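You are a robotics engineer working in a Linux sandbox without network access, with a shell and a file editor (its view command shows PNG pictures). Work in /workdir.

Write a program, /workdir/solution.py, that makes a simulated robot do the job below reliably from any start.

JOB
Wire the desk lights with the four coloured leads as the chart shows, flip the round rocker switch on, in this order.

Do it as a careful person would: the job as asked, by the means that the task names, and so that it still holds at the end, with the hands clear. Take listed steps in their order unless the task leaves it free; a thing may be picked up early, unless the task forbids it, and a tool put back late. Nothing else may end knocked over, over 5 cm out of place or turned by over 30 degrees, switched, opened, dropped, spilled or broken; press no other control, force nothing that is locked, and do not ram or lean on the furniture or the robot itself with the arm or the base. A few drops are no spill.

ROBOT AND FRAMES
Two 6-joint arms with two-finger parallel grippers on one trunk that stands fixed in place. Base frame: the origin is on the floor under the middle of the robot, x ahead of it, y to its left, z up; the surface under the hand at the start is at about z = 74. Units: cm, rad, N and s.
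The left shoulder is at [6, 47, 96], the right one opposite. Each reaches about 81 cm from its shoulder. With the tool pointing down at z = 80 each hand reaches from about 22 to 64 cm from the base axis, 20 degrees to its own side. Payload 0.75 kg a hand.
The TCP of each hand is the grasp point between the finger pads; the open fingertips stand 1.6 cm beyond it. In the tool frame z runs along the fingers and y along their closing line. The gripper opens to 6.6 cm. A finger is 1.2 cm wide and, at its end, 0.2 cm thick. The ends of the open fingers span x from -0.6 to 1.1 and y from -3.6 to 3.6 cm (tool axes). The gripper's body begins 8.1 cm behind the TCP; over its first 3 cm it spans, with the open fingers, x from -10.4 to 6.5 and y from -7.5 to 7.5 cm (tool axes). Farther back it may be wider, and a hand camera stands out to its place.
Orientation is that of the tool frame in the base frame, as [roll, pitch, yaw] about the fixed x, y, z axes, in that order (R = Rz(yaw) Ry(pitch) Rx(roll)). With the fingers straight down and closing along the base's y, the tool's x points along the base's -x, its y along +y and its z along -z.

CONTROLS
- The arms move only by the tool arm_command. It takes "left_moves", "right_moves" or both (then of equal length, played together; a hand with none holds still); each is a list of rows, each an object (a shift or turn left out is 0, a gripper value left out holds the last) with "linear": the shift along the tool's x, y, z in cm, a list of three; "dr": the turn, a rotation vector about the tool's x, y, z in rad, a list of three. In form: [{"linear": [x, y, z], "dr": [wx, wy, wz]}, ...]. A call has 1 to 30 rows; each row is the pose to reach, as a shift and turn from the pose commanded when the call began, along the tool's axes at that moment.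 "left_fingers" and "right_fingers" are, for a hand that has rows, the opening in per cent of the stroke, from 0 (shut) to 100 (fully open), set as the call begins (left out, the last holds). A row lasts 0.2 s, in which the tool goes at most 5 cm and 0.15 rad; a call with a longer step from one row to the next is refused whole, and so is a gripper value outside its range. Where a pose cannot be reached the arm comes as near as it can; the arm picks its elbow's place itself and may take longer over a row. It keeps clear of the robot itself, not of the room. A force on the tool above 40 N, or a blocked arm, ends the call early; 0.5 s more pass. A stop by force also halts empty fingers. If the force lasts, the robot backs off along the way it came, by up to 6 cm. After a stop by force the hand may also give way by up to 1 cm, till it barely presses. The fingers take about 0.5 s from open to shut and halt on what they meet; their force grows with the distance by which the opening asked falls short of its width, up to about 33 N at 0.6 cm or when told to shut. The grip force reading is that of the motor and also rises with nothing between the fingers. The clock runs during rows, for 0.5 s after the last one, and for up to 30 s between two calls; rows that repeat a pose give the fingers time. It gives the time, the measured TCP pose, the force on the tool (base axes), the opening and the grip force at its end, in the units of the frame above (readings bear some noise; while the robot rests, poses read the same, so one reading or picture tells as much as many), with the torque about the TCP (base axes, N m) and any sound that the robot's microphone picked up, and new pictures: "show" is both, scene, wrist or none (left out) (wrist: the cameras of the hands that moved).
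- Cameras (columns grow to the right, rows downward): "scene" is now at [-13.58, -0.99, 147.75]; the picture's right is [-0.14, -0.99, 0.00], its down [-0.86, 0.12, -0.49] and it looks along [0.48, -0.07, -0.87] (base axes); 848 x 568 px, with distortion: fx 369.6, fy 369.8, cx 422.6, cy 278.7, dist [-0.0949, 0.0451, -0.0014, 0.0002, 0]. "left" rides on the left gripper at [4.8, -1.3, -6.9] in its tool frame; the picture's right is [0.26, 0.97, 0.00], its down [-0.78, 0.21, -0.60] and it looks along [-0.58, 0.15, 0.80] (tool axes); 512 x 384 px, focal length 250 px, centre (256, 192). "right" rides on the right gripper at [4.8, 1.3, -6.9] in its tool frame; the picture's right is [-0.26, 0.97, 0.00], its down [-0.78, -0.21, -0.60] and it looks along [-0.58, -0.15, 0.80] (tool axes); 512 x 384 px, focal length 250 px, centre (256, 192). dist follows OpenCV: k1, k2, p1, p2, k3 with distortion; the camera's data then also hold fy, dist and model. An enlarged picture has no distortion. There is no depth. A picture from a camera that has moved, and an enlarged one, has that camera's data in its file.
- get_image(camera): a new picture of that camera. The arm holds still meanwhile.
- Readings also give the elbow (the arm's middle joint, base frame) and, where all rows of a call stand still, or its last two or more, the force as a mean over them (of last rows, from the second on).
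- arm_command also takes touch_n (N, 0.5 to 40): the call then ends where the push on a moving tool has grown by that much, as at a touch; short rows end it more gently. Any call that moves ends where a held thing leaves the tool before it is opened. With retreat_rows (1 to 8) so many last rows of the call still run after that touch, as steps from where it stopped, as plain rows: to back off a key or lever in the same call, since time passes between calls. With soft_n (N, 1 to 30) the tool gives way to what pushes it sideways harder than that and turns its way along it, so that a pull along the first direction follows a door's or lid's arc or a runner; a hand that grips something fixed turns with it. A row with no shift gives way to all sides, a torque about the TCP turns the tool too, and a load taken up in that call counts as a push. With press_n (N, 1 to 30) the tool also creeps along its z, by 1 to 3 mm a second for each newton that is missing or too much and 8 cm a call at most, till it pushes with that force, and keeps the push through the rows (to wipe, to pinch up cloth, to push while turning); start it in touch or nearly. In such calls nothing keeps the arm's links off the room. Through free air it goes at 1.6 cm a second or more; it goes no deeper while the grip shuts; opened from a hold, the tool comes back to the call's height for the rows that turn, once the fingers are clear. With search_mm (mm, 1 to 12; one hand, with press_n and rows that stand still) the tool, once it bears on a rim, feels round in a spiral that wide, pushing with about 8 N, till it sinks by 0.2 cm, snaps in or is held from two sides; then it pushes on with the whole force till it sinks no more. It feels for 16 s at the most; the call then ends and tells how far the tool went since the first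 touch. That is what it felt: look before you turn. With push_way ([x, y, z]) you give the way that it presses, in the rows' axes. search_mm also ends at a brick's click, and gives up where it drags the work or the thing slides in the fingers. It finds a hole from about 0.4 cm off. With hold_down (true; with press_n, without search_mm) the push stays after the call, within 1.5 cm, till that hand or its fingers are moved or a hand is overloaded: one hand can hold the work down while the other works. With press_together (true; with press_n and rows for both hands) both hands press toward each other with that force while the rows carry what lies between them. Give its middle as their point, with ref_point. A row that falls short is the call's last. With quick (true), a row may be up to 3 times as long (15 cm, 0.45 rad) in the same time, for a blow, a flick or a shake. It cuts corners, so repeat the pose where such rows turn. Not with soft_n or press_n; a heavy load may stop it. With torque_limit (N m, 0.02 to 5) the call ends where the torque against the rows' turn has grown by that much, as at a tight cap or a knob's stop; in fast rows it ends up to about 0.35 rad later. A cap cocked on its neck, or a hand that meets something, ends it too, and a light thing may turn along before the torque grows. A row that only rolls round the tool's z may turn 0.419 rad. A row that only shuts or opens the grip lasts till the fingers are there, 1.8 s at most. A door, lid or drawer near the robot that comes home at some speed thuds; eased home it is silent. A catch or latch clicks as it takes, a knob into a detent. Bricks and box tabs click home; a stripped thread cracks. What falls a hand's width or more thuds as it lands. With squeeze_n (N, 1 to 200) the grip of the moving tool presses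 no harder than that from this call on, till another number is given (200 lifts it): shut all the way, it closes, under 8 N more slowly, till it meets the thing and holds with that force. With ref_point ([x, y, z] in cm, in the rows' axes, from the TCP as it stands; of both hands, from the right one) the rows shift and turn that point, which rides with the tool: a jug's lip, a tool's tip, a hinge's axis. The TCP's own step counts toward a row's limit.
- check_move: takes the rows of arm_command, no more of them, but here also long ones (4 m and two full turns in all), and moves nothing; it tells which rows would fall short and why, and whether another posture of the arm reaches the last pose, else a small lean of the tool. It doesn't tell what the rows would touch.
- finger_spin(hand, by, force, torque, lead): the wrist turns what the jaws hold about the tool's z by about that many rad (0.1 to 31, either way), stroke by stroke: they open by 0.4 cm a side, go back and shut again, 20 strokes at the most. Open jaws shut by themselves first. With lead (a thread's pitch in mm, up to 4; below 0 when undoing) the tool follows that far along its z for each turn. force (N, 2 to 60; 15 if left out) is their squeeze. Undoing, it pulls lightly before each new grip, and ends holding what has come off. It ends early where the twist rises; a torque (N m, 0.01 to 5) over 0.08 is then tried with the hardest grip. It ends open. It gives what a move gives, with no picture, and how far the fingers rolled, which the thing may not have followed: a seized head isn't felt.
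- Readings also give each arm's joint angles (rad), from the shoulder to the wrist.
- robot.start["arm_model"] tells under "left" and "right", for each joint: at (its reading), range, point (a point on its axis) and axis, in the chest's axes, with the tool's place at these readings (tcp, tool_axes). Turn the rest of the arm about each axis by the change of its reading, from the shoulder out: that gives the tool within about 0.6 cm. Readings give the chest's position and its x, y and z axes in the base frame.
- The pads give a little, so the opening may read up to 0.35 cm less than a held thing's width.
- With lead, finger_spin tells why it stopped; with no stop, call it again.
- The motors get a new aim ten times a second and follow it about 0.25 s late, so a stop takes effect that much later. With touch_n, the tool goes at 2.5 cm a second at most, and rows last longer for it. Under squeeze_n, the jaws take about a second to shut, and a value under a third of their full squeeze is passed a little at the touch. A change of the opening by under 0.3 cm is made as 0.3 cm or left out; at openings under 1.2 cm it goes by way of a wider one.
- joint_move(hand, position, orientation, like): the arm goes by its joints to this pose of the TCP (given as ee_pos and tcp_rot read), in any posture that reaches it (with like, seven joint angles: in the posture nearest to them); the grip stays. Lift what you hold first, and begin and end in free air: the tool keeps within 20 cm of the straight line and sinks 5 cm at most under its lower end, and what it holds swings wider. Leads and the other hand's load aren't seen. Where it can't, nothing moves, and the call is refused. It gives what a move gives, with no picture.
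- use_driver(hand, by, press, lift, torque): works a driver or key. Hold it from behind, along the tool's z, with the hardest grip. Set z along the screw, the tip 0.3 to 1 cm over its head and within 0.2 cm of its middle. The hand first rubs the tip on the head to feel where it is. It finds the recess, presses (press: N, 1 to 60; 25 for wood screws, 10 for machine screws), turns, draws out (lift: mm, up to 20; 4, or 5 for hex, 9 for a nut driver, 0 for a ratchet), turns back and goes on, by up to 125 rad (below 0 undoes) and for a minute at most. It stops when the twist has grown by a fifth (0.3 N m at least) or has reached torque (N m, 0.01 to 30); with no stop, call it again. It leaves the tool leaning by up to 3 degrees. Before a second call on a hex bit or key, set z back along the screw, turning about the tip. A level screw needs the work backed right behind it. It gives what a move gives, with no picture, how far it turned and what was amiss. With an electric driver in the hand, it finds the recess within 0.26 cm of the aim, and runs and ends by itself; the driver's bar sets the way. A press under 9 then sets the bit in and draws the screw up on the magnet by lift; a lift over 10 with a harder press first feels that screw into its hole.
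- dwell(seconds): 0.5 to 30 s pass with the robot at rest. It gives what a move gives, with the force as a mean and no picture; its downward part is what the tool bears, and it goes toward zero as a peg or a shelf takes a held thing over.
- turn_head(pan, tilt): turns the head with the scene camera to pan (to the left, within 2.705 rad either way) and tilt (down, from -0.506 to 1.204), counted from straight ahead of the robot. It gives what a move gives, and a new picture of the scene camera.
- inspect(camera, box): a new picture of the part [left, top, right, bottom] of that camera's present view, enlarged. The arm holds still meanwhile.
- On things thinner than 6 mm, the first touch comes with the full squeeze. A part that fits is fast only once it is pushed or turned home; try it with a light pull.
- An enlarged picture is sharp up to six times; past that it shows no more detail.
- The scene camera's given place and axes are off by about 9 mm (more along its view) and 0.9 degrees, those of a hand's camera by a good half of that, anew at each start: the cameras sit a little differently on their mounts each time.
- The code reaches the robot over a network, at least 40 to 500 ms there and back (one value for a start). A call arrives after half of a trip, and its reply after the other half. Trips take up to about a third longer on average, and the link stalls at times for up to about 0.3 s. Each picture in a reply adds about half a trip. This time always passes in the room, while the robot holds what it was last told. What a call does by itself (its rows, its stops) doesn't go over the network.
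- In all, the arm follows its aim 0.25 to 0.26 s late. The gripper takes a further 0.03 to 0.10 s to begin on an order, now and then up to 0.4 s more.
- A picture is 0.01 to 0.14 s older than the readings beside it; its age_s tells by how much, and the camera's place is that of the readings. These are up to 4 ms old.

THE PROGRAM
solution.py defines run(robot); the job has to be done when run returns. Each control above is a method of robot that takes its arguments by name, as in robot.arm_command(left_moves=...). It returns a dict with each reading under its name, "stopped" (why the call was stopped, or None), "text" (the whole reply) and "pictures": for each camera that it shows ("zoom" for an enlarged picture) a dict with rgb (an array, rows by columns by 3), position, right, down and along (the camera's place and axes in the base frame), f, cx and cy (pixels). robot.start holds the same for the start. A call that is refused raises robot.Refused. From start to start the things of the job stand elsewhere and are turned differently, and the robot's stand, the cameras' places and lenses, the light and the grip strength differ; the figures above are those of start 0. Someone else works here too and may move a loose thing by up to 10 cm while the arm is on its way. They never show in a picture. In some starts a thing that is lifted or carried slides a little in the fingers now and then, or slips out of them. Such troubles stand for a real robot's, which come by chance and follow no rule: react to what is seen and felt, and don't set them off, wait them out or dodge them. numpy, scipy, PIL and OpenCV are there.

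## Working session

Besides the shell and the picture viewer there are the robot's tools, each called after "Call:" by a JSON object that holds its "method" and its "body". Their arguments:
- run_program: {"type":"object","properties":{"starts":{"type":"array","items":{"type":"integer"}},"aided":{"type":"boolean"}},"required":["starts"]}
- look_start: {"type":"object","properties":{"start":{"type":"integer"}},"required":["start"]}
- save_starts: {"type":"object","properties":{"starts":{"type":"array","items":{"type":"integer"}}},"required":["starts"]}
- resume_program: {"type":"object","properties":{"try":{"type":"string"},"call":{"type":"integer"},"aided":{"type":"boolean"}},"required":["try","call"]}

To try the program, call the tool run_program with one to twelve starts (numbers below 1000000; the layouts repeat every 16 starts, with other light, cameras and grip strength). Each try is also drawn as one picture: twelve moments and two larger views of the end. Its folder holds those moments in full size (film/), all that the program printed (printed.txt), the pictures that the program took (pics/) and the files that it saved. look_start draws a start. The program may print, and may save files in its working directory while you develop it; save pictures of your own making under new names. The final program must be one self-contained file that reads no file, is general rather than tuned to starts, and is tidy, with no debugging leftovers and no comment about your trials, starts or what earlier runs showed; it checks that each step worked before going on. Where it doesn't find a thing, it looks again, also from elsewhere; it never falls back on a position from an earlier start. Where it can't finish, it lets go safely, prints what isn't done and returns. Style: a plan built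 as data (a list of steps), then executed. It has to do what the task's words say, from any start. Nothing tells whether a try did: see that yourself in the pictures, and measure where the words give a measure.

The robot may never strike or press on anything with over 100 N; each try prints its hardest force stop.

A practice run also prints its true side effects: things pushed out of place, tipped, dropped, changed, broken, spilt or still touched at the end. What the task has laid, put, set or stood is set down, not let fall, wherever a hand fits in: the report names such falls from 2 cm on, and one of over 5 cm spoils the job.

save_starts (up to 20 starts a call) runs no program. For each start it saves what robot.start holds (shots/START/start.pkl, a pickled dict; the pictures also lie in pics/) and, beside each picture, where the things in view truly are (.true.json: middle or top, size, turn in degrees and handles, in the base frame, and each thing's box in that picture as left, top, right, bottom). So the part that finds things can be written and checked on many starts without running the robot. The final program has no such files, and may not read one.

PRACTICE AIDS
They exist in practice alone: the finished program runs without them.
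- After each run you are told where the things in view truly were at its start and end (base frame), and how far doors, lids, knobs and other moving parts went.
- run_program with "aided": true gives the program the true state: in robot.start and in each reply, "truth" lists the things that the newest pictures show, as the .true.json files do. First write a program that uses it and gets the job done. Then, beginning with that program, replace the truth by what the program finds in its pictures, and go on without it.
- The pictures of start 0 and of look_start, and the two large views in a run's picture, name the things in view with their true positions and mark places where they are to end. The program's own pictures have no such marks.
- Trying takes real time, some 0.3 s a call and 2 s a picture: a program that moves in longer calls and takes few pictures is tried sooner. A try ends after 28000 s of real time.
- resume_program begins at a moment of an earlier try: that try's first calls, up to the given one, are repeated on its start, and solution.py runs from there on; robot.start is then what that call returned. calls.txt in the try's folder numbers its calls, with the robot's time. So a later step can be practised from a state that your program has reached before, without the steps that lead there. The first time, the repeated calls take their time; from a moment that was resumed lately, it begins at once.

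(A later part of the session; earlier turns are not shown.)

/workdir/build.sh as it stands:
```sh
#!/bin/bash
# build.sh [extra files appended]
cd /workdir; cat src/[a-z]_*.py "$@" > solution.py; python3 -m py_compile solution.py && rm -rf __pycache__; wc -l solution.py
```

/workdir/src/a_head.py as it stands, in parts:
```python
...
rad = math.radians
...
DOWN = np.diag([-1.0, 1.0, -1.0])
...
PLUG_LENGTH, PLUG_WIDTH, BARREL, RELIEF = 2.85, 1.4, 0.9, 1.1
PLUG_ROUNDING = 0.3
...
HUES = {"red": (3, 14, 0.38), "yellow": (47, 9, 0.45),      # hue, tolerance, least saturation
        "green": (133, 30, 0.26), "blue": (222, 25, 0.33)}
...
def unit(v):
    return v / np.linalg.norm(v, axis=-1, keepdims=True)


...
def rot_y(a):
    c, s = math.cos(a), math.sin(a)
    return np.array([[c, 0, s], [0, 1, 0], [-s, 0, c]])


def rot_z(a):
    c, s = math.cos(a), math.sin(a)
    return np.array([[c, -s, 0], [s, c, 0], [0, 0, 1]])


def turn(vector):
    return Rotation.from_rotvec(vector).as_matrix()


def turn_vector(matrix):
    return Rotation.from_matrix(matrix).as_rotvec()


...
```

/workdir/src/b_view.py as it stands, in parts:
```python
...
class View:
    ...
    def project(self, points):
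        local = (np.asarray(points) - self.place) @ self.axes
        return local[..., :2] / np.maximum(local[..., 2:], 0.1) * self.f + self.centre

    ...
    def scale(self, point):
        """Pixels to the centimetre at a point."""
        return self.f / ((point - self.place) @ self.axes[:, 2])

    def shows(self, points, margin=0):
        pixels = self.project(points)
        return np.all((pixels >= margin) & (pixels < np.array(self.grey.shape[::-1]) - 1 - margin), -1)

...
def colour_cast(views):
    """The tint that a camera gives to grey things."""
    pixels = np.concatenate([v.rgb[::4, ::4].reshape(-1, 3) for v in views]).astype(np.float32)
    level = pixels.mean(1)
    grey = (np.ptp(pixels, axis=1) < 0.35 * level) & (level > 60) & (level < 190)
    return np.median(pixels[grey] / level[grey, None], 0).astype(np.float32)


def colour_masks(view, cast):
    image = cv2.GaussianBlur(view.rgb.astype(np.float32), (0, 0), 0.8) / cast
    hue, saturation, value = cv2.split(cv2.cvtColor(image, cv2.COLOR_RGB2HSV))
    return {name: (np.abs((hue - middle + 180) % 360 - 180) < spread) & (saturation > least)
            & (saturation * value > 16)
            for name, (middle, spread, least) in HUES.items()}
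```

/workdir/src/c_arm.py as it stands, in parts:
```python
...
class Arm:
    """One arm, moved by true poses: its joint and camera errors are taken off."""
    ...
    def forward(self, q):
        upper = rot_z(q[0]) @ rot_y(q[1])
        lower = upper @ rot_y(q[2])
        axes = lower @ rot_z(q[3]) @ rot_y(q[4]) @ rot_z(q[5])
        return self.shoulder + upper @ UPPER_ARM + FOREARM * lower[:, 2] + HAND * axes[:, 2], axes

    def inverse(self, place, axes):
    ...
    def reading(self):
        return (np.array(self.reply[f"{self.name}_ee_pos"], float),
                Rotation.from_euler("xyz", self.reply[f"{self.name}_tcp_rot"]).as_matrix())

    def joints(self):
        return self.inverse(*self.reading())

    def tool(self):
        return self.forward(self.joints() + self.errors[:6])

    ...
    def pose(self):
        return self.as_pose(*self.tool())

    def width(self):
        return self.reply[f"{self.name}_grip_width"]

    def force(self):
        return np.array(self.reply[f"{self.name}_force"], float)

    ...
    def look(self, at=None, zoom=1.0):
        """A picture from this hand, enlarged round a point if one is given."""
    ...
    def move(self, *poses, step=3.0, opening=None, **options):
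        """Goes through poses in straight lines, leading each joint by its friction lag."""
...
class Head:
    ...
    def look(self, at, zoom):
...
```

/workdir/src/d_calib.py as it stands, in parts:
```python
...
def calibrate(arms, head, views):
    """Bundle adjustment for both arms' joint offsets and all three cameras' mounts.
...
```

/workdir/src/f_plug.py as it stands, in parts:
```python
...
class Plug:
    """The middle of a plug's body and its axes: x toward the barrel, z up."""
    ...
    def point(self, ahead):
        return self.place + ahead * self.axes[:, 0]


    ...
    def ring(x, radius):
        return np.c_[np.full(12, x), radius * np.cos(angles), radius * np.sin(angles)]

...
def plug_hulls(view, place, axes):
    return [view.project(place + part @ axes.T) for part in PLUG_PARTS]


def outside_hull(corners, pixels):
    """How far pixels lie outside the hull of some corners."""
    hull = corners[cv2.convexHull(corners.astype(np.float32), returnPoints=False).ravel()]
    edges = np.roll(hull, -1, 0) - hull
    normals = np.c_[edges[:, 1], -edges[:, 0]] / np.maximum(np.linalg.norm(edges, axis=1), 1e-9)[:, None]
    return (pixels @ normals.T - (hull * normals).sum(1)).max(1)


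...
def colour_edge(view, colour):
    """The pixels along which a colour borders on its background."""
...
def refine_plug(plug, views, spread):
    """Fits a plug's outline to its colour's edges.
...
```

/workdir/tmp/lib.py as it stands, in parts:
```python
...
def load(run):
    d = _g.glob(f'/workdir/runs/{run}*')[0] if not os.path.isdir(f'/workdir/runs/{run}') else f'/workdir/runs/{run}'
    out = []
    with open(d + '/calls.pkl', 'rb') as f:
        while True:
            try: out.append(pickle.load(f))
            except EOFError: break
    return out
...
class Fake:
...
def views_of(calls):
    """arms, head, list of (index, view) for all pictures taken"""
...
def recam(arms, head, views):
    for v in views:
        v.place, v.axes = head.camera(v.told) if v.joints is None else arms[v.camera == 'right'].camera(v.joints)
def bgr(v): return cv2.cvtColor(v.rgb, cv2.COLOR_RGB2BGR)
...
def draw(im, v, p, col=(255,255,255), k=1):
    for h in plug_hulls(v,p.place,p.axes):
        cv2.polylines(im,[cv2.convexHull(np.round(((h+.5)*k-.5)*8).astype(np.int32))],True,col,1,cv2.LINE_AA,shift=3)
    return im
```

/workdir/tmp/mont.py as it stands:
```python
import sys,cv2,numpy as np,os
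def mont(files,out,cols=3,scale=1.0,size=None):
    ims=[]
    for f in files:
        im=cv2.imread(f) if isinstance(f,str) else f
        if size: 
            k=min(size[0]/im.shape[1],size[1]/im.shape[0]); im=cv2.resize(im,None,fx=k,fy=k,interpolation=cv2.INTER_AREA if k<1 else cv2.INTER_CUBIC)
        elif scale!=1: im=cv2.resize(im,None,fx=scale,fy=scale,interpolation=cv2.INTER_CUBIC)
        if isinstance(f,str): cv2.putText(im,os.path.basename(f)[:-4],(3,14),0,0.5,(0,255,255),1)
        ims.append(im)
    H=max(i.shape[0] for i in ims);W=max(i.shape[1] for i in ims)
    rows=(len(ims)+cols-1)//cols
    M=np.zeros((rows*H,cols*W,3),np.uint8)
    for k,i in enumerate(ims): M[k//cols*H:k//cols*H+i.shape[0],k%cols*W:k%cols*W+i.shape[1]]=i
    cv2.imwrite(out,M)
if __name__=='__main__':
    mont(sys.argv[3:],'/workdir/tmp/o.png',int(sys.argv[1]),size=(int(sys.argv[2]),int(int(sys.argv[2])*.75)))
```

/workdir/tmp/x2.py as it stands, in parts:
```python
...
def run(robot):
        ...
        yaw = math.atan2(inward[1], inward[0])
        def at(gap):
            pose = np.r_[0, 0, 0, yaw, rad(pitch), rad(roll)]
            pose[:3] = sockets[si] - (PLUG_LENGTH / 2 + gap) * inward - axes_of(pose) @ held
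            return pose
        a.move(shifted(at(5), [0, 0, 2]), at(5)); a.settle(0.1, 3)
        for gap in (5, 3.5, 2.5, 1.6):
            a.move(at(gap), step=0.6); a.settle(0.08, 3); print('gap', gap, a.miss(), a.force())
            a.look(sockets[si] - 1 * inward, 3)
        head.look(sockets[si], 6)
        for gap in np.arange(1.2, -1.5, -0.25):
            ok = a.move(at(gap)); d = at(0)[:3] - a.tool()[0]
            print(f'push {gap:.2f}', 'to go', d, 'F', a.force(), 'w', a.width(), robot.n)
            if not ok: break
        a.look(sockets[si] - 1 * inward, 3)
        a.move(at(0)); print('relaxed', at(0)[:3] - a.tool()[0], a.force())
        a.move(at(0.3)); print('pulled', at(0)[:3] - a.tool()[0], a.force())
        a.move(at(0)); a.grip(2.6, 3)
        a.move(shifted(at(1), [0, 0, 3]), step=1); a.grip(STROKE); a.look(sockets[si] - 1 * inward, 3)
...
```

View /workdir/tmp/o.png

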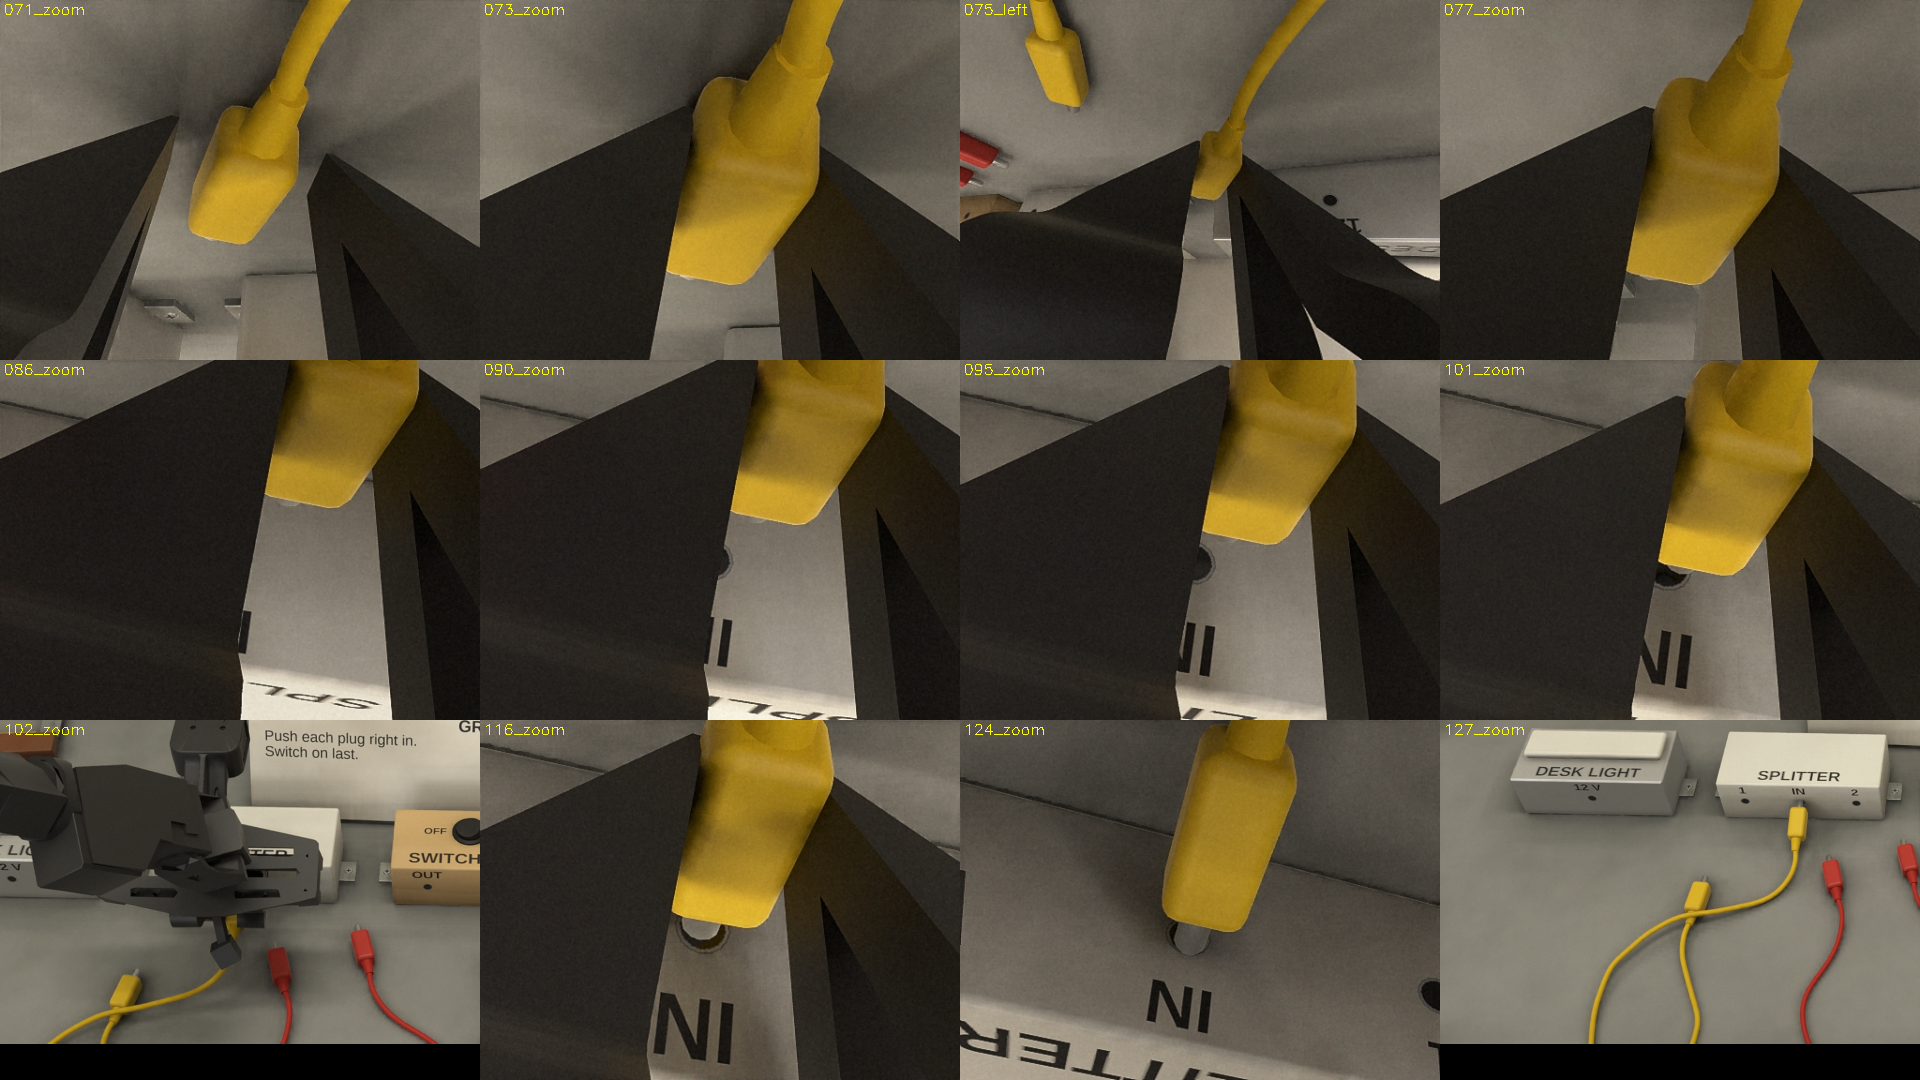

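```bash
cd /workdir; cat > tmp/t5.py <<'EOF'
exec(open('/workdir/tmp/lib.py').read())
def jac(a,q):
    p,R=a.forward(q); J=np.zeros((6,6))
    for k in range(6):
        d=np.zeros(6); d[k]=1e-6; p2,R2=a.forward(q+d); J[:3,k]=(p2-p)/1e-6/100; J[3:,k]=turn_vector(R2@R.T)/1e-6
    return J
calls=load(sys.argv[1]); robot=Fake(calls); a=Arm(robot,'left'); cmd=a.reading(); D=[];T=[];I=[];Q=[]
for i,(n,kw,r) in enumerate(calls):
    if n=='joint_move' and kw['hand']=='left': cmd=(np.array(kw['position']),Rotation.from_euler('xyz',kw['orientation']).as_matrix())
    if n=='arm_command' and 'left_moves' in kw:
        m=kw['left_moves'][-1]; cmd=(cmd[0]+cmd[1]@m['linear'],cmd[1]@turn(m['dr'])); a.reply=r
        if r['stopped']: cmd=a.reading(); continue
        q=a.joints(); tau=jac(a,q).T@np.r_[r['left_force'],r['left_torque']]
        D.append(a.inverse(*cmd)-q); T.append(tau); I.append(i); Q.append(q)
D=np.array(D[2:]);T=np.array(T[2:]);I=np.array(I[2:]);Q=np.array(Q[2:])
for k in range(6):
    A=np.c_[D[:,k],np.ones(len(D))]; c=np.linalg.lstsq(A,-T[:,k],rcond=None)[0]; print(k,c,'rms',np.std(A@c+T[:,k]),'range',np.ptp(T[:,k]))
for i,d,t,q in zip(I,D,T,Q):
    if 83<=i<=100 or 140<=i<=154: print(i,d*1000,-t,(q-Q[I==i-1][0] if (I==i-1).any() else q*0)*1000)
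EOF
python3 tmp/t5.py 007_start0
```

```text
0 [60.79 -0.02] rms 0.37964925834527374 range 4.0817839345398195
1 [48.83  0.41] rms 0.6634458803882873 range 5.771317955456011
2 [163.69   1.01] rms 1.0043816286649085 range 9.625274756425272
3 [4.88 0.11] rms 0.24752721855376222 range 1.436222168633737
4 [73.81 -0.43] rms 0.9330341899672947 range 4.879728717222741
5 [0.78 0.01] rms 0.053626675975733264 range 0.2737389806539119
83 [ -1.5   -7.12 -11.62  -2.87  -0.83   1.08] [-0.5   0.11 -0.79  0.05 -0.6   0.04] [-0.06  2.57 -2.28  2.8  -4.07 -6.2 ]
84 [ -2.6  -32.27   2.6    0.22   0.67   1.03] [ 0.39 -0.53  1.16 -0.09  0.69 -0.01] [  0.17  -0.43   0.56 -11.8   -1.55   7.64]
87 [  3.62  -3.1  -16.42  -2.76   6.09   3.51] [-0.09 -0.1  -1.37  0.14 -0.58  0.01] [-0.  0.  0.  0.  0. -0.]
88 [  3.97  -4.66 -12.67   7.54   2.62  -5.62] [ 0.03  0.03 -1.32  0.12 -0.57 -0.03] [  3.68   5.66 -12.17 -16.22   5.31  19.22]
89 [  2.59  -1.74 -19.58   7.82   3.52   1.08] [-0.11  0.58 -1.02  0.17 -0.7   0.09] [ 5.36  1.22 -1.58 -0.19  1.    3.35]
90 [  6.3   -4.35 -20.59   3.78   5.79   4.42] [ 0.2   0.17 -1.94  0.25 -0.87  0.01] [ 0.25  6.79 -7.54 -1.87 -0.31  6.67]
91 [  9.81  -4.12 -22.96   0.27   2.41   7.69] [ 0.36 -0.3  -2.83  0.37 -1.23 -0.  ] [ 0.41  3.97 -6.24 -2.4   5.4   6.7 ]
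92 [ 13.99  -2.97 -21.73   6.11  -9.24  11.93] [ 0.41  0.6  -4.13  0.52 -2.1   0.07] [ -0.29   3.09  -9.92 -17.74  13.73   5.69]
93 [ 18.16  -2.03 -25.91  12.43 -16.2   16.48] [ 1.08  2.17 -4.75  0.84 -2.74  0.21] [-0.32  3.33 -4.57 -6.21  3.1   5.34]
94 [ 23.05  -1.4  -31.51   4.44 -15.87  29.29] [ 1.28  1.27 -5.76  0.9  -2.93  0.14] [-1.08  3.68 -3.22  2.13  1.87 -2.97]
95 [ 26.23  -2.02 -33.6    6.71 -21.11  32.98] [ 0.7   0.87 -7.01  0.98 -3.69  0.17] [ 0.61  4.96 -6.79 -8.13  7.5   6.1 ]
96 [ 28.06  -4.61 -35.55   9.51 -21.99  31.71] [ 1.1   0.17 -7.83  1.19 -3.89  0.2 ] [ 1.91  6.96 -7.   -8.64  3.21 11.01]
97 [ 30.33  -2.92 -41.61   8.31 -19.94  33.26] [ 1.58 -0.62 -8.06  1.24 -3.77  0.16] [ 1.45  2.72 -2.96 -4.62  0.33  8.15]
99 [  9.84 -42.35   0.67  15.13 -10.95 -10.3 ] [ 0.86 -2.   -0.14  0.26  0.44  0.04] [-0.  0.  0.  0.  0. -0.]
100 [  5.63 -41.91   2.88  15.66  -7.71 -17.33] [ 0.26 -1.93  0.59  0.02  0.68 -0.01] [-0.46 -5.52  8.19  6.55 -5.72 -4.9 ]
142 [  3.66  -5.22 -18.59  -4.84   6.7    2.6 ] [ 0.2  -0.54 -1.64 -0.12 -0.81 -0.06] [-0.  0.  0. -0.  0. -0.]
143 [  6.18  -7.9  -13.48  -5.71   0.44   6.74] [ 1.39  0.47 -1.6   0.13 -1.03 -0.  ] [  1.12   7.46 -14.89  -0.98  11.66   0.41]
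144 [  9.27  -4.48 -20.05  -6.03   1.27   6.44] [ 0.48  0.67 -2.43 -0.04 -1.49  0.01] [ 0.52  1.42 -3.31 -1.46  4.62  4.74]
145 [ 12.26  -2.59 -20.91  -8.13  -7.07  11.88] [ 0.84  1.72 -3.38  0.02 -2.3   0.07] [ 0.59  3.   -9.13  0.4  13.84 -1.1 ]
146 [ 18.62  -7.18 -21.67  -0.75  -7.43   9.17] [ 1.68 -0.18 -2.23  0.18 -1.45  0.03] [-2.79  9.53 -9.33 -9.   -0.09  6.94]
147 [ 23.1   -9.64 -22.79   6.37  -4.2    2.99] [ 1.32 -0.69 -3.3   0.05 -1.86 -0.01] [-0.95  7.46 -9.09 -8.68  2.38 10.31]
148 [ 29.07  -7.35 -28.02   0.7   -2.12  10.55] [ 2.06 -1.36 -4.11  0.28 -2.26  0.11] [-2.46  2.75 -5.08 10.19  3.58 -3.54]
149 [ 30.65  -9.88 -25.04  10.84  -0.89  -7.66] [ 1.96 -0.6  -3.18  0.19 -1.88  0.01] [  1.9    7.64 -13.4  -17.55  10.5   22.14]
150 [ 34.13  -7.53 -28.46  14.18  -4.7   -4.52] [ 2.66 -1.39 -4.5   0.35 -2.57  0.12] [-0.02  2.82 -7.12  1.32  9.59  0.7 ]
151 [ 39.46  -9.27 -26.18  12.93 -16.    -1.29] [ 3.45 -1.62 -4.79  0.43 -2.81  0.08] [ -1.9    6.96 -12.93  -0.03  11.13   0.5 ]
152 [ 43.8   -9.26 -27.4   10.83 -18.18   6.05] [ 3.14 -1.57 -5.2   0.42 -3.06  0.12] [-0.93  5.27 -9.56  0.87  8.08 -3.71]
154 [ 23.55 -39.25   0.06   3.96 -15.86  -1.83] [ 1.29 -0.62  1.11  0.29  0.63  0.04] [-0.  0.  0. -0.  0. -0.]
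```

```bash
cd /workdir; sed -n '84,90p' runs/007_start0/calls.txt | cut -c1-200; wc -l runs/007_start0/calls.txt
cat > tmp/dev.py <<'EOF'


# ---- development harness
import pickle as _pk, os as _os, time as _time
np.set_printoptions(precision=2, suppress=True, linewidth=200)
REPLAY = None
class _Rec:
    def __init__(s, robot):
        s._r = robot; s.start = robot.start; s.Refused = robot.Refused; s.n = 0; s.old = []
        if REPLAY:
            with open(f'/workdir/runs/{REPLAY[0]}/calls.pkl', 'rb') as f: s.old = [_pk.load(f) for _ in range(REPLAY[1] + 1)]
            s.start = s._dec(s.old[0][2])
        s.f = open('calls.pkl', 'wb'); s._keep('start', {}, s.start)
        _os.makedirs('dbg', exist_ok=True)
    def _dec(s, r):
        return dict(r, pictures={c: dict(p, rgb=cv2.imdecode(p['rgb'], -1)) for c, p in r['pictures'].items()})
    def _keep(s, name, kw, r):
        d = dict(r); d['pictures'] = {c: dict(p, rgb=cv2.imencode('.png', p['rgb'])[1]) for c, p in (r.get('pictures') or {}).items()}
        _pk.dump((name, kw, d), s.f); s.f.flush()
    def __getattr__(s, name):
        def call(**kw):
            if s.n + 1 < len(s.old):
                assert s.old[s.n + 1][0] == name, (s.n + 1, name, s.old[s.n + 1][0])
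                r = s._dec(s.old[s.n + 1][2])
            else: r = getattr(s._r, name)(**kw)
            s.n += 1; s._keep(name, kw, r); s.t = r.get('time_s', getattr(s, 't', 0))
            if r.get('stopped'): print(f'   [call {s.n}] STOP', r['stopped'][:250])
            for l in r['text'].split('\n'):
                if 'out of reach' in l or 'sound' in l or 'heard' in l: print(f'   [call {s.n}]', l[:170])
            return r
        return call
EOF
python3 - <<'EOF'
s=open('/workdir/tmp/x2.py').read()
i=s.index("        for gap in np.arange(1.2"); j=s.index("        a.look(sockets[si] - 1 * inward, 3)\n        a.move(at(0));")
open('/workdir/tmp/x3.py','w').write("REPLAY=('007_start0',86)\n"+s[:i]+'''        def log(s): print(s, 'to go', at(0)[:3] - a.tool()[0], np.degrees(a.pose()[3:] - at(0)[3:]), 'F', a.force(), 'w', a.width(), robot.n)
        a.move(at(1.15)); log('near')
        way = (a.tool()[1].T @ inward).tolist()
        r = robot.arm_command(left_moves=[{}] * 5, press_n=20, push_way=way, search_mm=4); a.reply = r; print(r['text']); log('search')
        a.look(sockets[si] - 1 * inward, 3)
        r = robot.dwell(seconds=0.5); a.reply = r; log('after')
        return
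''')
EOF
./build.sh tmp/dev.py tmp/x3.py
```

```text
84 104.0 s arm_command
85 104.1 s inspect
86 104.3 s inspect
87 105.4 s arm_command
88 106.2 s arm_command
89 107.1 s arm_command
90 107.9 s arm_command
163 runs/007_start0/calls.txt
842 solution.py
```

Call:
{"method": "resume_program", "body": {"try": "007_start0", "call": 86, "aided": true}}

```text
start 0: the program ran to its end; ended at 124 s after 4 calls; force stops 0; side effects: yellow lead a is still touched; picture: runs/008_start0/film.png
truly, at the start (base frame, cm): blue lead middle [29.4, -4.5, 74.3]; blue plug middle [41.8, -1.4, 74.7], turned -92.0 degrees; blue plug middle [41.8, -7.9, 74.7], turned -91.0 degrees; red lead middle [30.3, 8.9, 74.3]; red plug middle [41.3, 15.6, 74.7], turned -73.0 degrees; red plug middle [43.1, 9.4, 74.7], turned -73.0 degrees; green lead middle [27.5, -23.7, 74.3]; green plug middle [40.2, -24.6, 74.7], turned -108.0 degrees; green plug middle [38.2, -30.7, 74.7], turned -108.0 degrees; yellow lead middle [29.9, 36.5, 74.3]; yellow plug middle [41.9, 32.4, 74.7], turned -123.0 degrees; yellow plug middle [38.4, 27.0, 74.7], turned -123.0 degrees; round rocker switch middle [51.8, 1.5, 79.0], turned to -10.0 degrees (shut -10.0, open 10.0); wiring chart middle [65.2, -1.4, 87.3], turned -91.0 degrees
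truly, at the end (base frame, cm): blue lead middle [29.4, -4.5, 74.3]; blue plug middle [41.8, -1.4, 74.7], turned -92.0 degrees; blue plug middle [41.8, -7.9, 74.7], turned -91.0 degrees; red lead middle [30.3, 8.9, 74.3]; red plug middle [41.3, 15.6, 74.7], turned -73.0 degrees; red plug middle [43.1, 9.4, 74.7], turned -73.0 degrees; green lead middle [27.5, -23.7, 74.3]; green plug middle [40.2, -24.6, 74.7], turned -108.0 degrees; green plug middle [38.2, -30.7, 74.7], turned -108.0 degrees; yellow lead middle [31.9, 26.2, 74.7]; yellow plug middle [46.5, 19.0, 76.3], turned -90.0 degrees; yellow plug middle [39.0, 26.2, 74.7], turned -92.0 degrees; round rocker switch middle [51.8, 1.5, 79.0], turned to -10.0 degrees (shut -10.0, open 10.0); wiring chart middle [65.2, -1.4, 87.3], turned -91.0 degrees; try square middle [67.6, 43.6, 74.7], turned -85.0 degrees
truly, parts that move: round rocker switch turns from -10 (shut) to 10 (open) degrees: -10 at the start, -10 to -10 on the way, -10 at the end
{'right': 310, 'left': 395, 'scene': 273}
[[ 48.11  48.06  48.05  48.03  47.99  47.97  47.92  47.86]
 [ 37.17  23.9   19.07  14.25   4.72  -1.69 -15.5  -31.98]
 [ 76.61  76.64  76.64  76.65  76.67  76.68  76.71  76.74]] [ 1. -0.  0.]
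scene [42.02 32.43 75.03] -33.90802070736251 0.9775613886536834
wrist [42.07 32.51 74.9 ] -33.456587141752394 0.974046511627907 desk 74.31785976550944
at grasp [-0.06  0.    0.02] [-1.1  1.1  2.1]
shut 1.27 32.8 [-0.21 -0.02  0.  ]
held [ 0.14 -0.14  1.15]
gap 5 [-0.06 -0.   -0.13] [ 0.8 -1.7 -2.9]
gap 3.5 [ 0.01 -0.01  0.04] [-2.5  2.5  2. ]
gap 2.5 [ 0.08 -0.06  0.07] [ 2.2 -3.4 -2.7]
gap 1.6 [-0.06  0.06  0.02] [ 3.4 -3.5 -2.9]
near to go [ 1.4   0.16 -0.06] [-0.02 -0.11 -0.27] F [-3.6  3.4  1. ] w 1.27 87
   [call 88] STOP stopped in row 5 (left hand): it sank and bears again, or is held from two sides; the commanded pose is now the measured one
   [call 88] heard: snap
time_s: 122.6
left_ee_pos: [46.14, 19.5, 77.47]
left_tcp_rot: [-3.126, 0.367, -3.082]
left_force: [-0.7, 0.1, -1.9]
left_mean force: [-11.3, 4.42, 5.86]
left_torque: [-0.1, 0.17, -0.07]
left_grip_width: 1.27
left_grip_force: 32.9
left_joint angles: [0.698, 0.6, 0.0, 1.761, -0.468, 0.548, 1.126]
left_elbow: [22.7, 33.0, 117.39]
right_ee_pos: [29.99, -43.1, 98.64]
right_tcp_rot: [3.137, 0.023, 3.141]
right_force: [1.0, 0.0, -0.5]
right_mean force: [0.55, 0.23, -0.12]
right_torque: [0.0, 0.0, -0.03]
right_grip_width: 6.6
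right_grip_force: 0.0
right_joint angles: [0.161, -0.367, 0.0, 2.19, 0.002, 1.295, 0.159]
right_elbow: [0.89, -47.8, 126.1]
left joints allow a turn about the tool's z of: [4.189, -1.92]
the left tool went since the first touch: [0.79, 0.07, 0.07]
chest position: [0.01, -0.0, 96.02]
chest axes: [[1.0, 0.0, 0.0], [0.0, 1.0, 0.0], [0.0, 0.0, 1.0]]
head pan, tilt: [0.002, 0.848]
heard: snap
stopped in row 5 (left hand): it sank and bears again, or is held from two sides; the commanded pose is now the measured one
search to go [0.04 0.17 0.06] [-0.54 -2.49  1.45] F [-0.7  0.1 -1.9] w 1.27 88
after to go [0.04 0.17 0.06] [-0.64 -2.44  1.34] F [-0.1 -1.4  2.5] w 1.27 90
```

```bash
cd /workdir; cat >> tmp/lib.py <<'EOF'
def calibrated(run, n=24):
    calls=load(run); arms, head, V = views_of(calls); fn=f'/workdir/tmp/cal_{run}.pkl'
    if os.path.exists(fn): e=pickle.load(open(fn,'rb')); arms[0].errors,arms[1].errors,head.errors=e
    else: calibrate(arms, head, V[:n]); pickle.dump((arms[0].errors,arms[1].errors,head.errors),open(fn,'wb'))
    recam(arms,head,V)
    for cam in ('scene','left','right'):
        cast=colour_cast([v for v in V[:n] if v.camera==cam])
        for v in V:
            if v.camera==cam: v.masks=colour_masks(v,cast); v.hidden=np.zeros(v.grey.shape,bool); v.cast=cast
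    return calls,arms,head,V
EOF
cat > tmp/t6.py <<'EOF'
exec(open('/workdir/tmp/lib.py').read())
calls,arms,head,V=calibrated('007_start0'); a=arms[0]
ims=[]
for v in V[24:]:
    if v.camera!='left': continue
    P,R=a.forward(v.joints+a.errors[:6]); w=v.width
    im=bgr(v); m=v.masks['yellow'].astype(np.uint8)
    cv2.drawContours(im,cv2.findContours(m,cv2.RETR_LIST,cv2.CHAIN_APPROX_NONE)[0],-1,(255,0,255),1)
    for s in (1,-1):
        pts=np.array([[x,s*(w/2+t),z] for x,t,z in [(.7,0,1.6),(.7,.2,1.6),(-.6,0,1.6),(-.6,.2,1.6),(1.5,0,-2),(1.5,2,-2),(-1,0,-2),(-1,2,-2)]])
        cv2.polylines(im,[cv2.convexHull(v.project(P+pts@R.T).astype(np.int32))],True,(0,255,0),1)
    if w<2:
        ax=(rot_y(-rad(25 if v.index<110 else 15))@DOWN).T
        p=refine_plug(Plug('yellow',P+R@[.14,0,1.15],R@ax),[v],[.4,.08,.4,.02,.2,.02])
        print(v.index,R.T@(p.place-P),np.degrees(turn_vector((R@ax).T@p.axes)),'tip',R.T@(p.point(2.3)-P),p.fit); draw(im,v,p)
    ims.append(im)
mont([ims[i] for i in (0,1,2,4,8,9,11,12,15,19,20,21)],'tmp/o.png',4,size=(480,360))
EOF
python3 tmp/t6.py
```

```text
61 [0.08 0.01 1.14] [-0.13 -2.4   0.12] tip [-2.04  0.02  2.02] 0.9110772873329951
63 [0.04 0.04 1.16] [-0.57 -1.28  0.97] tip [-2.07  0.08  2.08] 0.9234507897934386
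64 [0.03 0.03 1.2 ] [-0.3  -2.28 -0.06] tip [-2.09  0.03  2.08] 0.912259574028834
72 [-0.03  0.08  1.18] [-0.07  0.91  0.03] tip [-2.1   0.09  2.19] 0.9153689284390063
75 [0.   0.06 1.16] [-0.06  0.48 -0.24] tip [-2.08  0.05  2.15] 0.9104018617794954
80 [0.05 0.02 1.18] [-0.13 -2.82  0.06] tip [-2.08  0.03  2.05] 0.9104011439753142
85 [0.05 0.02 1.17] [-0.24 -3.04  0.11] tip [-2.08  0.02  2.03] 0.9165340466596689
98 [0.01 0.07 1.02] [-0.25 -8.06  0.7 ] tip [-2.19  0.09  1.69] 0.9431190818750628
118 [ 0.18 -0.02  1.03] [0.08 1.38 0.28] tip [-2.02 -0.01  1.68] 0.9110304698742414
120 [0.18 0.12 1.18] [ 0.03 -6.17  0.82] tip [-2.09  0.15  1.53] 0.9243789243789243
121 [ 0.13 -0.    1.09] [0.04 1.   0.2 ] tip [-2.08  0.01  1.73] 0.9106586064269806
129 [0.14 0.   1.15] [0. 0. 0.] tip [-2.08 -0.    1.75] 0.0
134 [0.35 0.14 0.89] [ 0.22 -3.35  0.52] tip [-1.91  0.16  1.35] 0.9175901967485232
138 [-0.01  0.07  1.19] [0.05 2.3  0.01] tip [-2.2   0.07  1.87] 0.9211784730102124
140 [0.05 0.04 1.14] [-0.18  1.69  0.32] tip [-2.15  0.05  1.8 ] 0.9253933992480156
153 [0.23 0.13 0.97] [ 0.13 -1.48  0.51] tip [-2.01  0.15  1.51] 0.9300297134093741
```

View /workdir/tmp/o.png

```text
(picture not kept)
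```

```bash
cd /workdir; python3 - <<'EOF'
s=open('src/b_view.py').read()
i=s.index('def colour_masks')
s=s[:i]+'''def colour_masks(view, cast):
    image = cv2.GaussianBlur(view.rgb.astype(np.float32), (0, 0), 0.8) / cast
    hue, saturation, value = cv2.split(cv2.cvtColor(image, cv2.COLOR_RGB2HSV))
    chroma, masks = saturation * value, {}
    for name, (middle, spread, least) in HUES.items():
        mask = (np.abs((hue - middle + 180) % 360 - 180) < spread) & (saturation > least) & (chroma > 16)
        masks[name] = mask & (chroma > 0.27 * np.percentile(chroma[mask], 85)) if mask.any() else mask
    return masks


'''
open('src/b_view.py','w').write(s)
EOF
cat > tmp/t7.py <<'EOF'
exec(open('/workdir/tmp/lib.py').read())
calls,arms,head,V=calibrated('007_start0'); a=arms[0]
print([(v.index,v.camera,v.width) for v in V[24:30]])
W=[v for v in V[24:] if v.camera=='left'][:2]
# plug 1 seen from hover and grasp, plus the calibration views
p=Plug('yellow',np.array([42.07,32.51,74.9]),rot_z(rad(-33.5)))
views=W+[v for v in V[4:14] if v.shows(p.place,40)]
def parts(L,r,r0,r1,Lr):
    global PLUG_LENGTH,PLUG_ROUNDING
    signs = np.array(list(itertools.product((-1, 1), repeat=3)))
    ways = unit(np.array(list(itertools.product((0, 1), repeat=3))[1:], float))
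    body = signs[:, None] * (np.array([L, 1.4,1.4]) / 2 + r * (ways - 1))
    an = np.linspace(0, 2 * math.pi, 12, endpoint=False); ring=lambda x,q:np.c_[np.full(12,x),q*np.cos(an),q*np.sin(an)]
    return body.reshape(-1,3),np.r_[ring(-L/2,r0),ring(-L/2-Lr,r1)],np.r_[ring(L/2,.27),ring(L/2+.9,.25)]
E=[]
for v in views:
    e=colour_edge(v,'yellow'); b,r,_=plug_hulls(v,p.place,p.axes); g=np.minimum(outside_hull(b,e),outside_hull(r,e))/v.scale(p.place); E.append(e[np.abs(g)<.2])
def res(x):
    P=parts(*x[:5]); out=[]
    for k,(v,e) in enumerate(zip(views,E)):
        pl=p.place+x[5:8]; ax=p.axes@turn(x[8:11]); sh=x[11+2*k:13+2*k]
        b,r=(v.project(pl+q@ax.T)+sh*v.scale(pl) for q in P[:2])
        out.append((np.minimum(outside_hull(b,e),outside_hull(r,e))+.5)/v.scale(pl))
    return np.r_[np.concatenate(out),x[11:]*.3]
s=least_squares(res,np.r_[2.85,.3,.43,.27,1.1,np.zeros(6+2*len(views))],loss='soft_l1',f_scale=.01)
np.set_printoptions(precision=3); print(s.x,np.median(np.abs(s.fun)))
PLUG_PARTS=parts(*s.x[:5]); ims=[]
for k,v in enumerate(views[:2]):
    im=cv2.resize(bgr(v),None,fx=2,fy=2,interpolation=cv2.INTER_CUBIC); v.centre=v.centre+s.x[11+2*k:13+2*k]*v.scale(p.place)
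    ims.append(draw(im,v,Plug('y',p.place+s.x[5:8],p.axes@turn(s.x[8:11])),k=2)[100:620,300:800])
mont(ims,'tmp/o.png',2)
for v in V[24:]:
    if v.camera=='left' and v.index in(64,140): 
        H=cv2.cvtColor(v.rgb.astype(np.float32)/v.cast,cv2.COLOR_RGB2HSV); print(v.index,np.percentile(H[v.masks['yellow']],[2,10,50,90],axis=0).T)
for st in (0,9,2,5,11,14):
    c,A,h,VV=calibrated(f'006_start{st}')
    for cam in ('scene','left'):
        H=np.concatenate([cv2.cvtColor(cv2.GaussianBlur(v.rgb.astype(np.float32),(0,0),.8)/v.cast,cv2.COLOR_RGB2HSV).reshape(-1,3) for v in VV if v.camera==cam])
        H=H[(H[:,0]>20)&(H[:,0]<60)&(H[:,1]>.35)&(H[:,2]>60)]
        y=H[H[:,0]>41]; t=H[(H[:,0]<41)&(H[:,0]>28)]
        np.set_printoptions(precision=2); print(st,cam,'yellow h,s',np.percentile(y[:,0],[10,50,90]),np.percentile(y[:,1],[10,50,90]),'tan',np.percentile(t[:,0],[50,95]),np.percentile(t[:,1],[50,95]))
EOF
python3 tmp/t7.py
```

```text
[(53, 'scene', None), (56, 'left', 6.6), (59, 'left', 2.8), (61, 'left', 1.27), (63, 'left', 1.27), (64, 'left', 1.27)]
[ 2.843  0.285  0.452  0.272  1.289  0.109 -0.039  0.079  0.017 -0.009  0.006  0.002 -0.123 -0.016 -0.1    0.017 -0.115  0.028 -0.068  0.034 -0.086  0.044 -0.098  0.06  -0.145  0.109 -0.066] 0.010087676619736868
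64 [[ 43.125  44.441  46.332  47.754]
 [  0.611   0.709   0.813   0.917]
 [ 62.057  89.844 122.262 157.459]]
140 [[ 43.135  45.505  47.197  48.474]
 [  0.566   0.698   0.768   0.886]
 [ 65.762 117.631 154.68  175.057]]
0 scene yellow h,s [45.45 47.33 48.07] [0.52 0.77 0.83] tan [34.88 36.47] [0.38 0.46]
0 left yellow h,s [45.25 46.92 48.12] [0.5  0.76 0.85] tan [34.55 37.09] [0.39 0.45]
9 scene yellow h,s [45.13 47.51 48.24] [0.54 0.77 0.83] tan [35.55 36.77] [0.38 0.44]
9 left yellow h,s [45.44 47.16 48.15] [0.49 0.75 0.85] tan [35.06 36.82] [0.39 0.44]
2 scene yellow h,s [45.49 48.03 48.88] [0.55 0.78 0.84] tan [35.95 36.86] [0.38 0.42]
2 left yellow h,s [44.59 47.03 48.44] [0.45 0.71 0.83] tan [35.13 37.06] [0.39 0.43]
5 scene yellow h,s [44.62 47.43 48.19] [0.57 0.78 0.84] tan [35.17 36.62] [0.39 0.47]
5 left yellow h,s [44.27 46.79 48.03] [0.5  0.77 0.87] tan [35.36 36.94] [0.4  0.48]
11 scene yellow h,s [45.49 47.54 48.3 ] [0.53 0.78 0.84] tan [35.39 36.72] [0.38 0.47]
11 left yellow h,s [44.38 46.73 47.85] [0.44 0.68 0.83] tan [34.75 36.59] [0.38 0.44]
14 scene yellow h,s [45.49 47.83 48.87] [0.52 0.76 0.83] tan [35.79 37.14] [0.38 0.47]
14 left yellow h,s [45.46 46.7  47.83] [0.5  0.76 0.85] tan [34.81 36.68] [0.39 0.46]
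```

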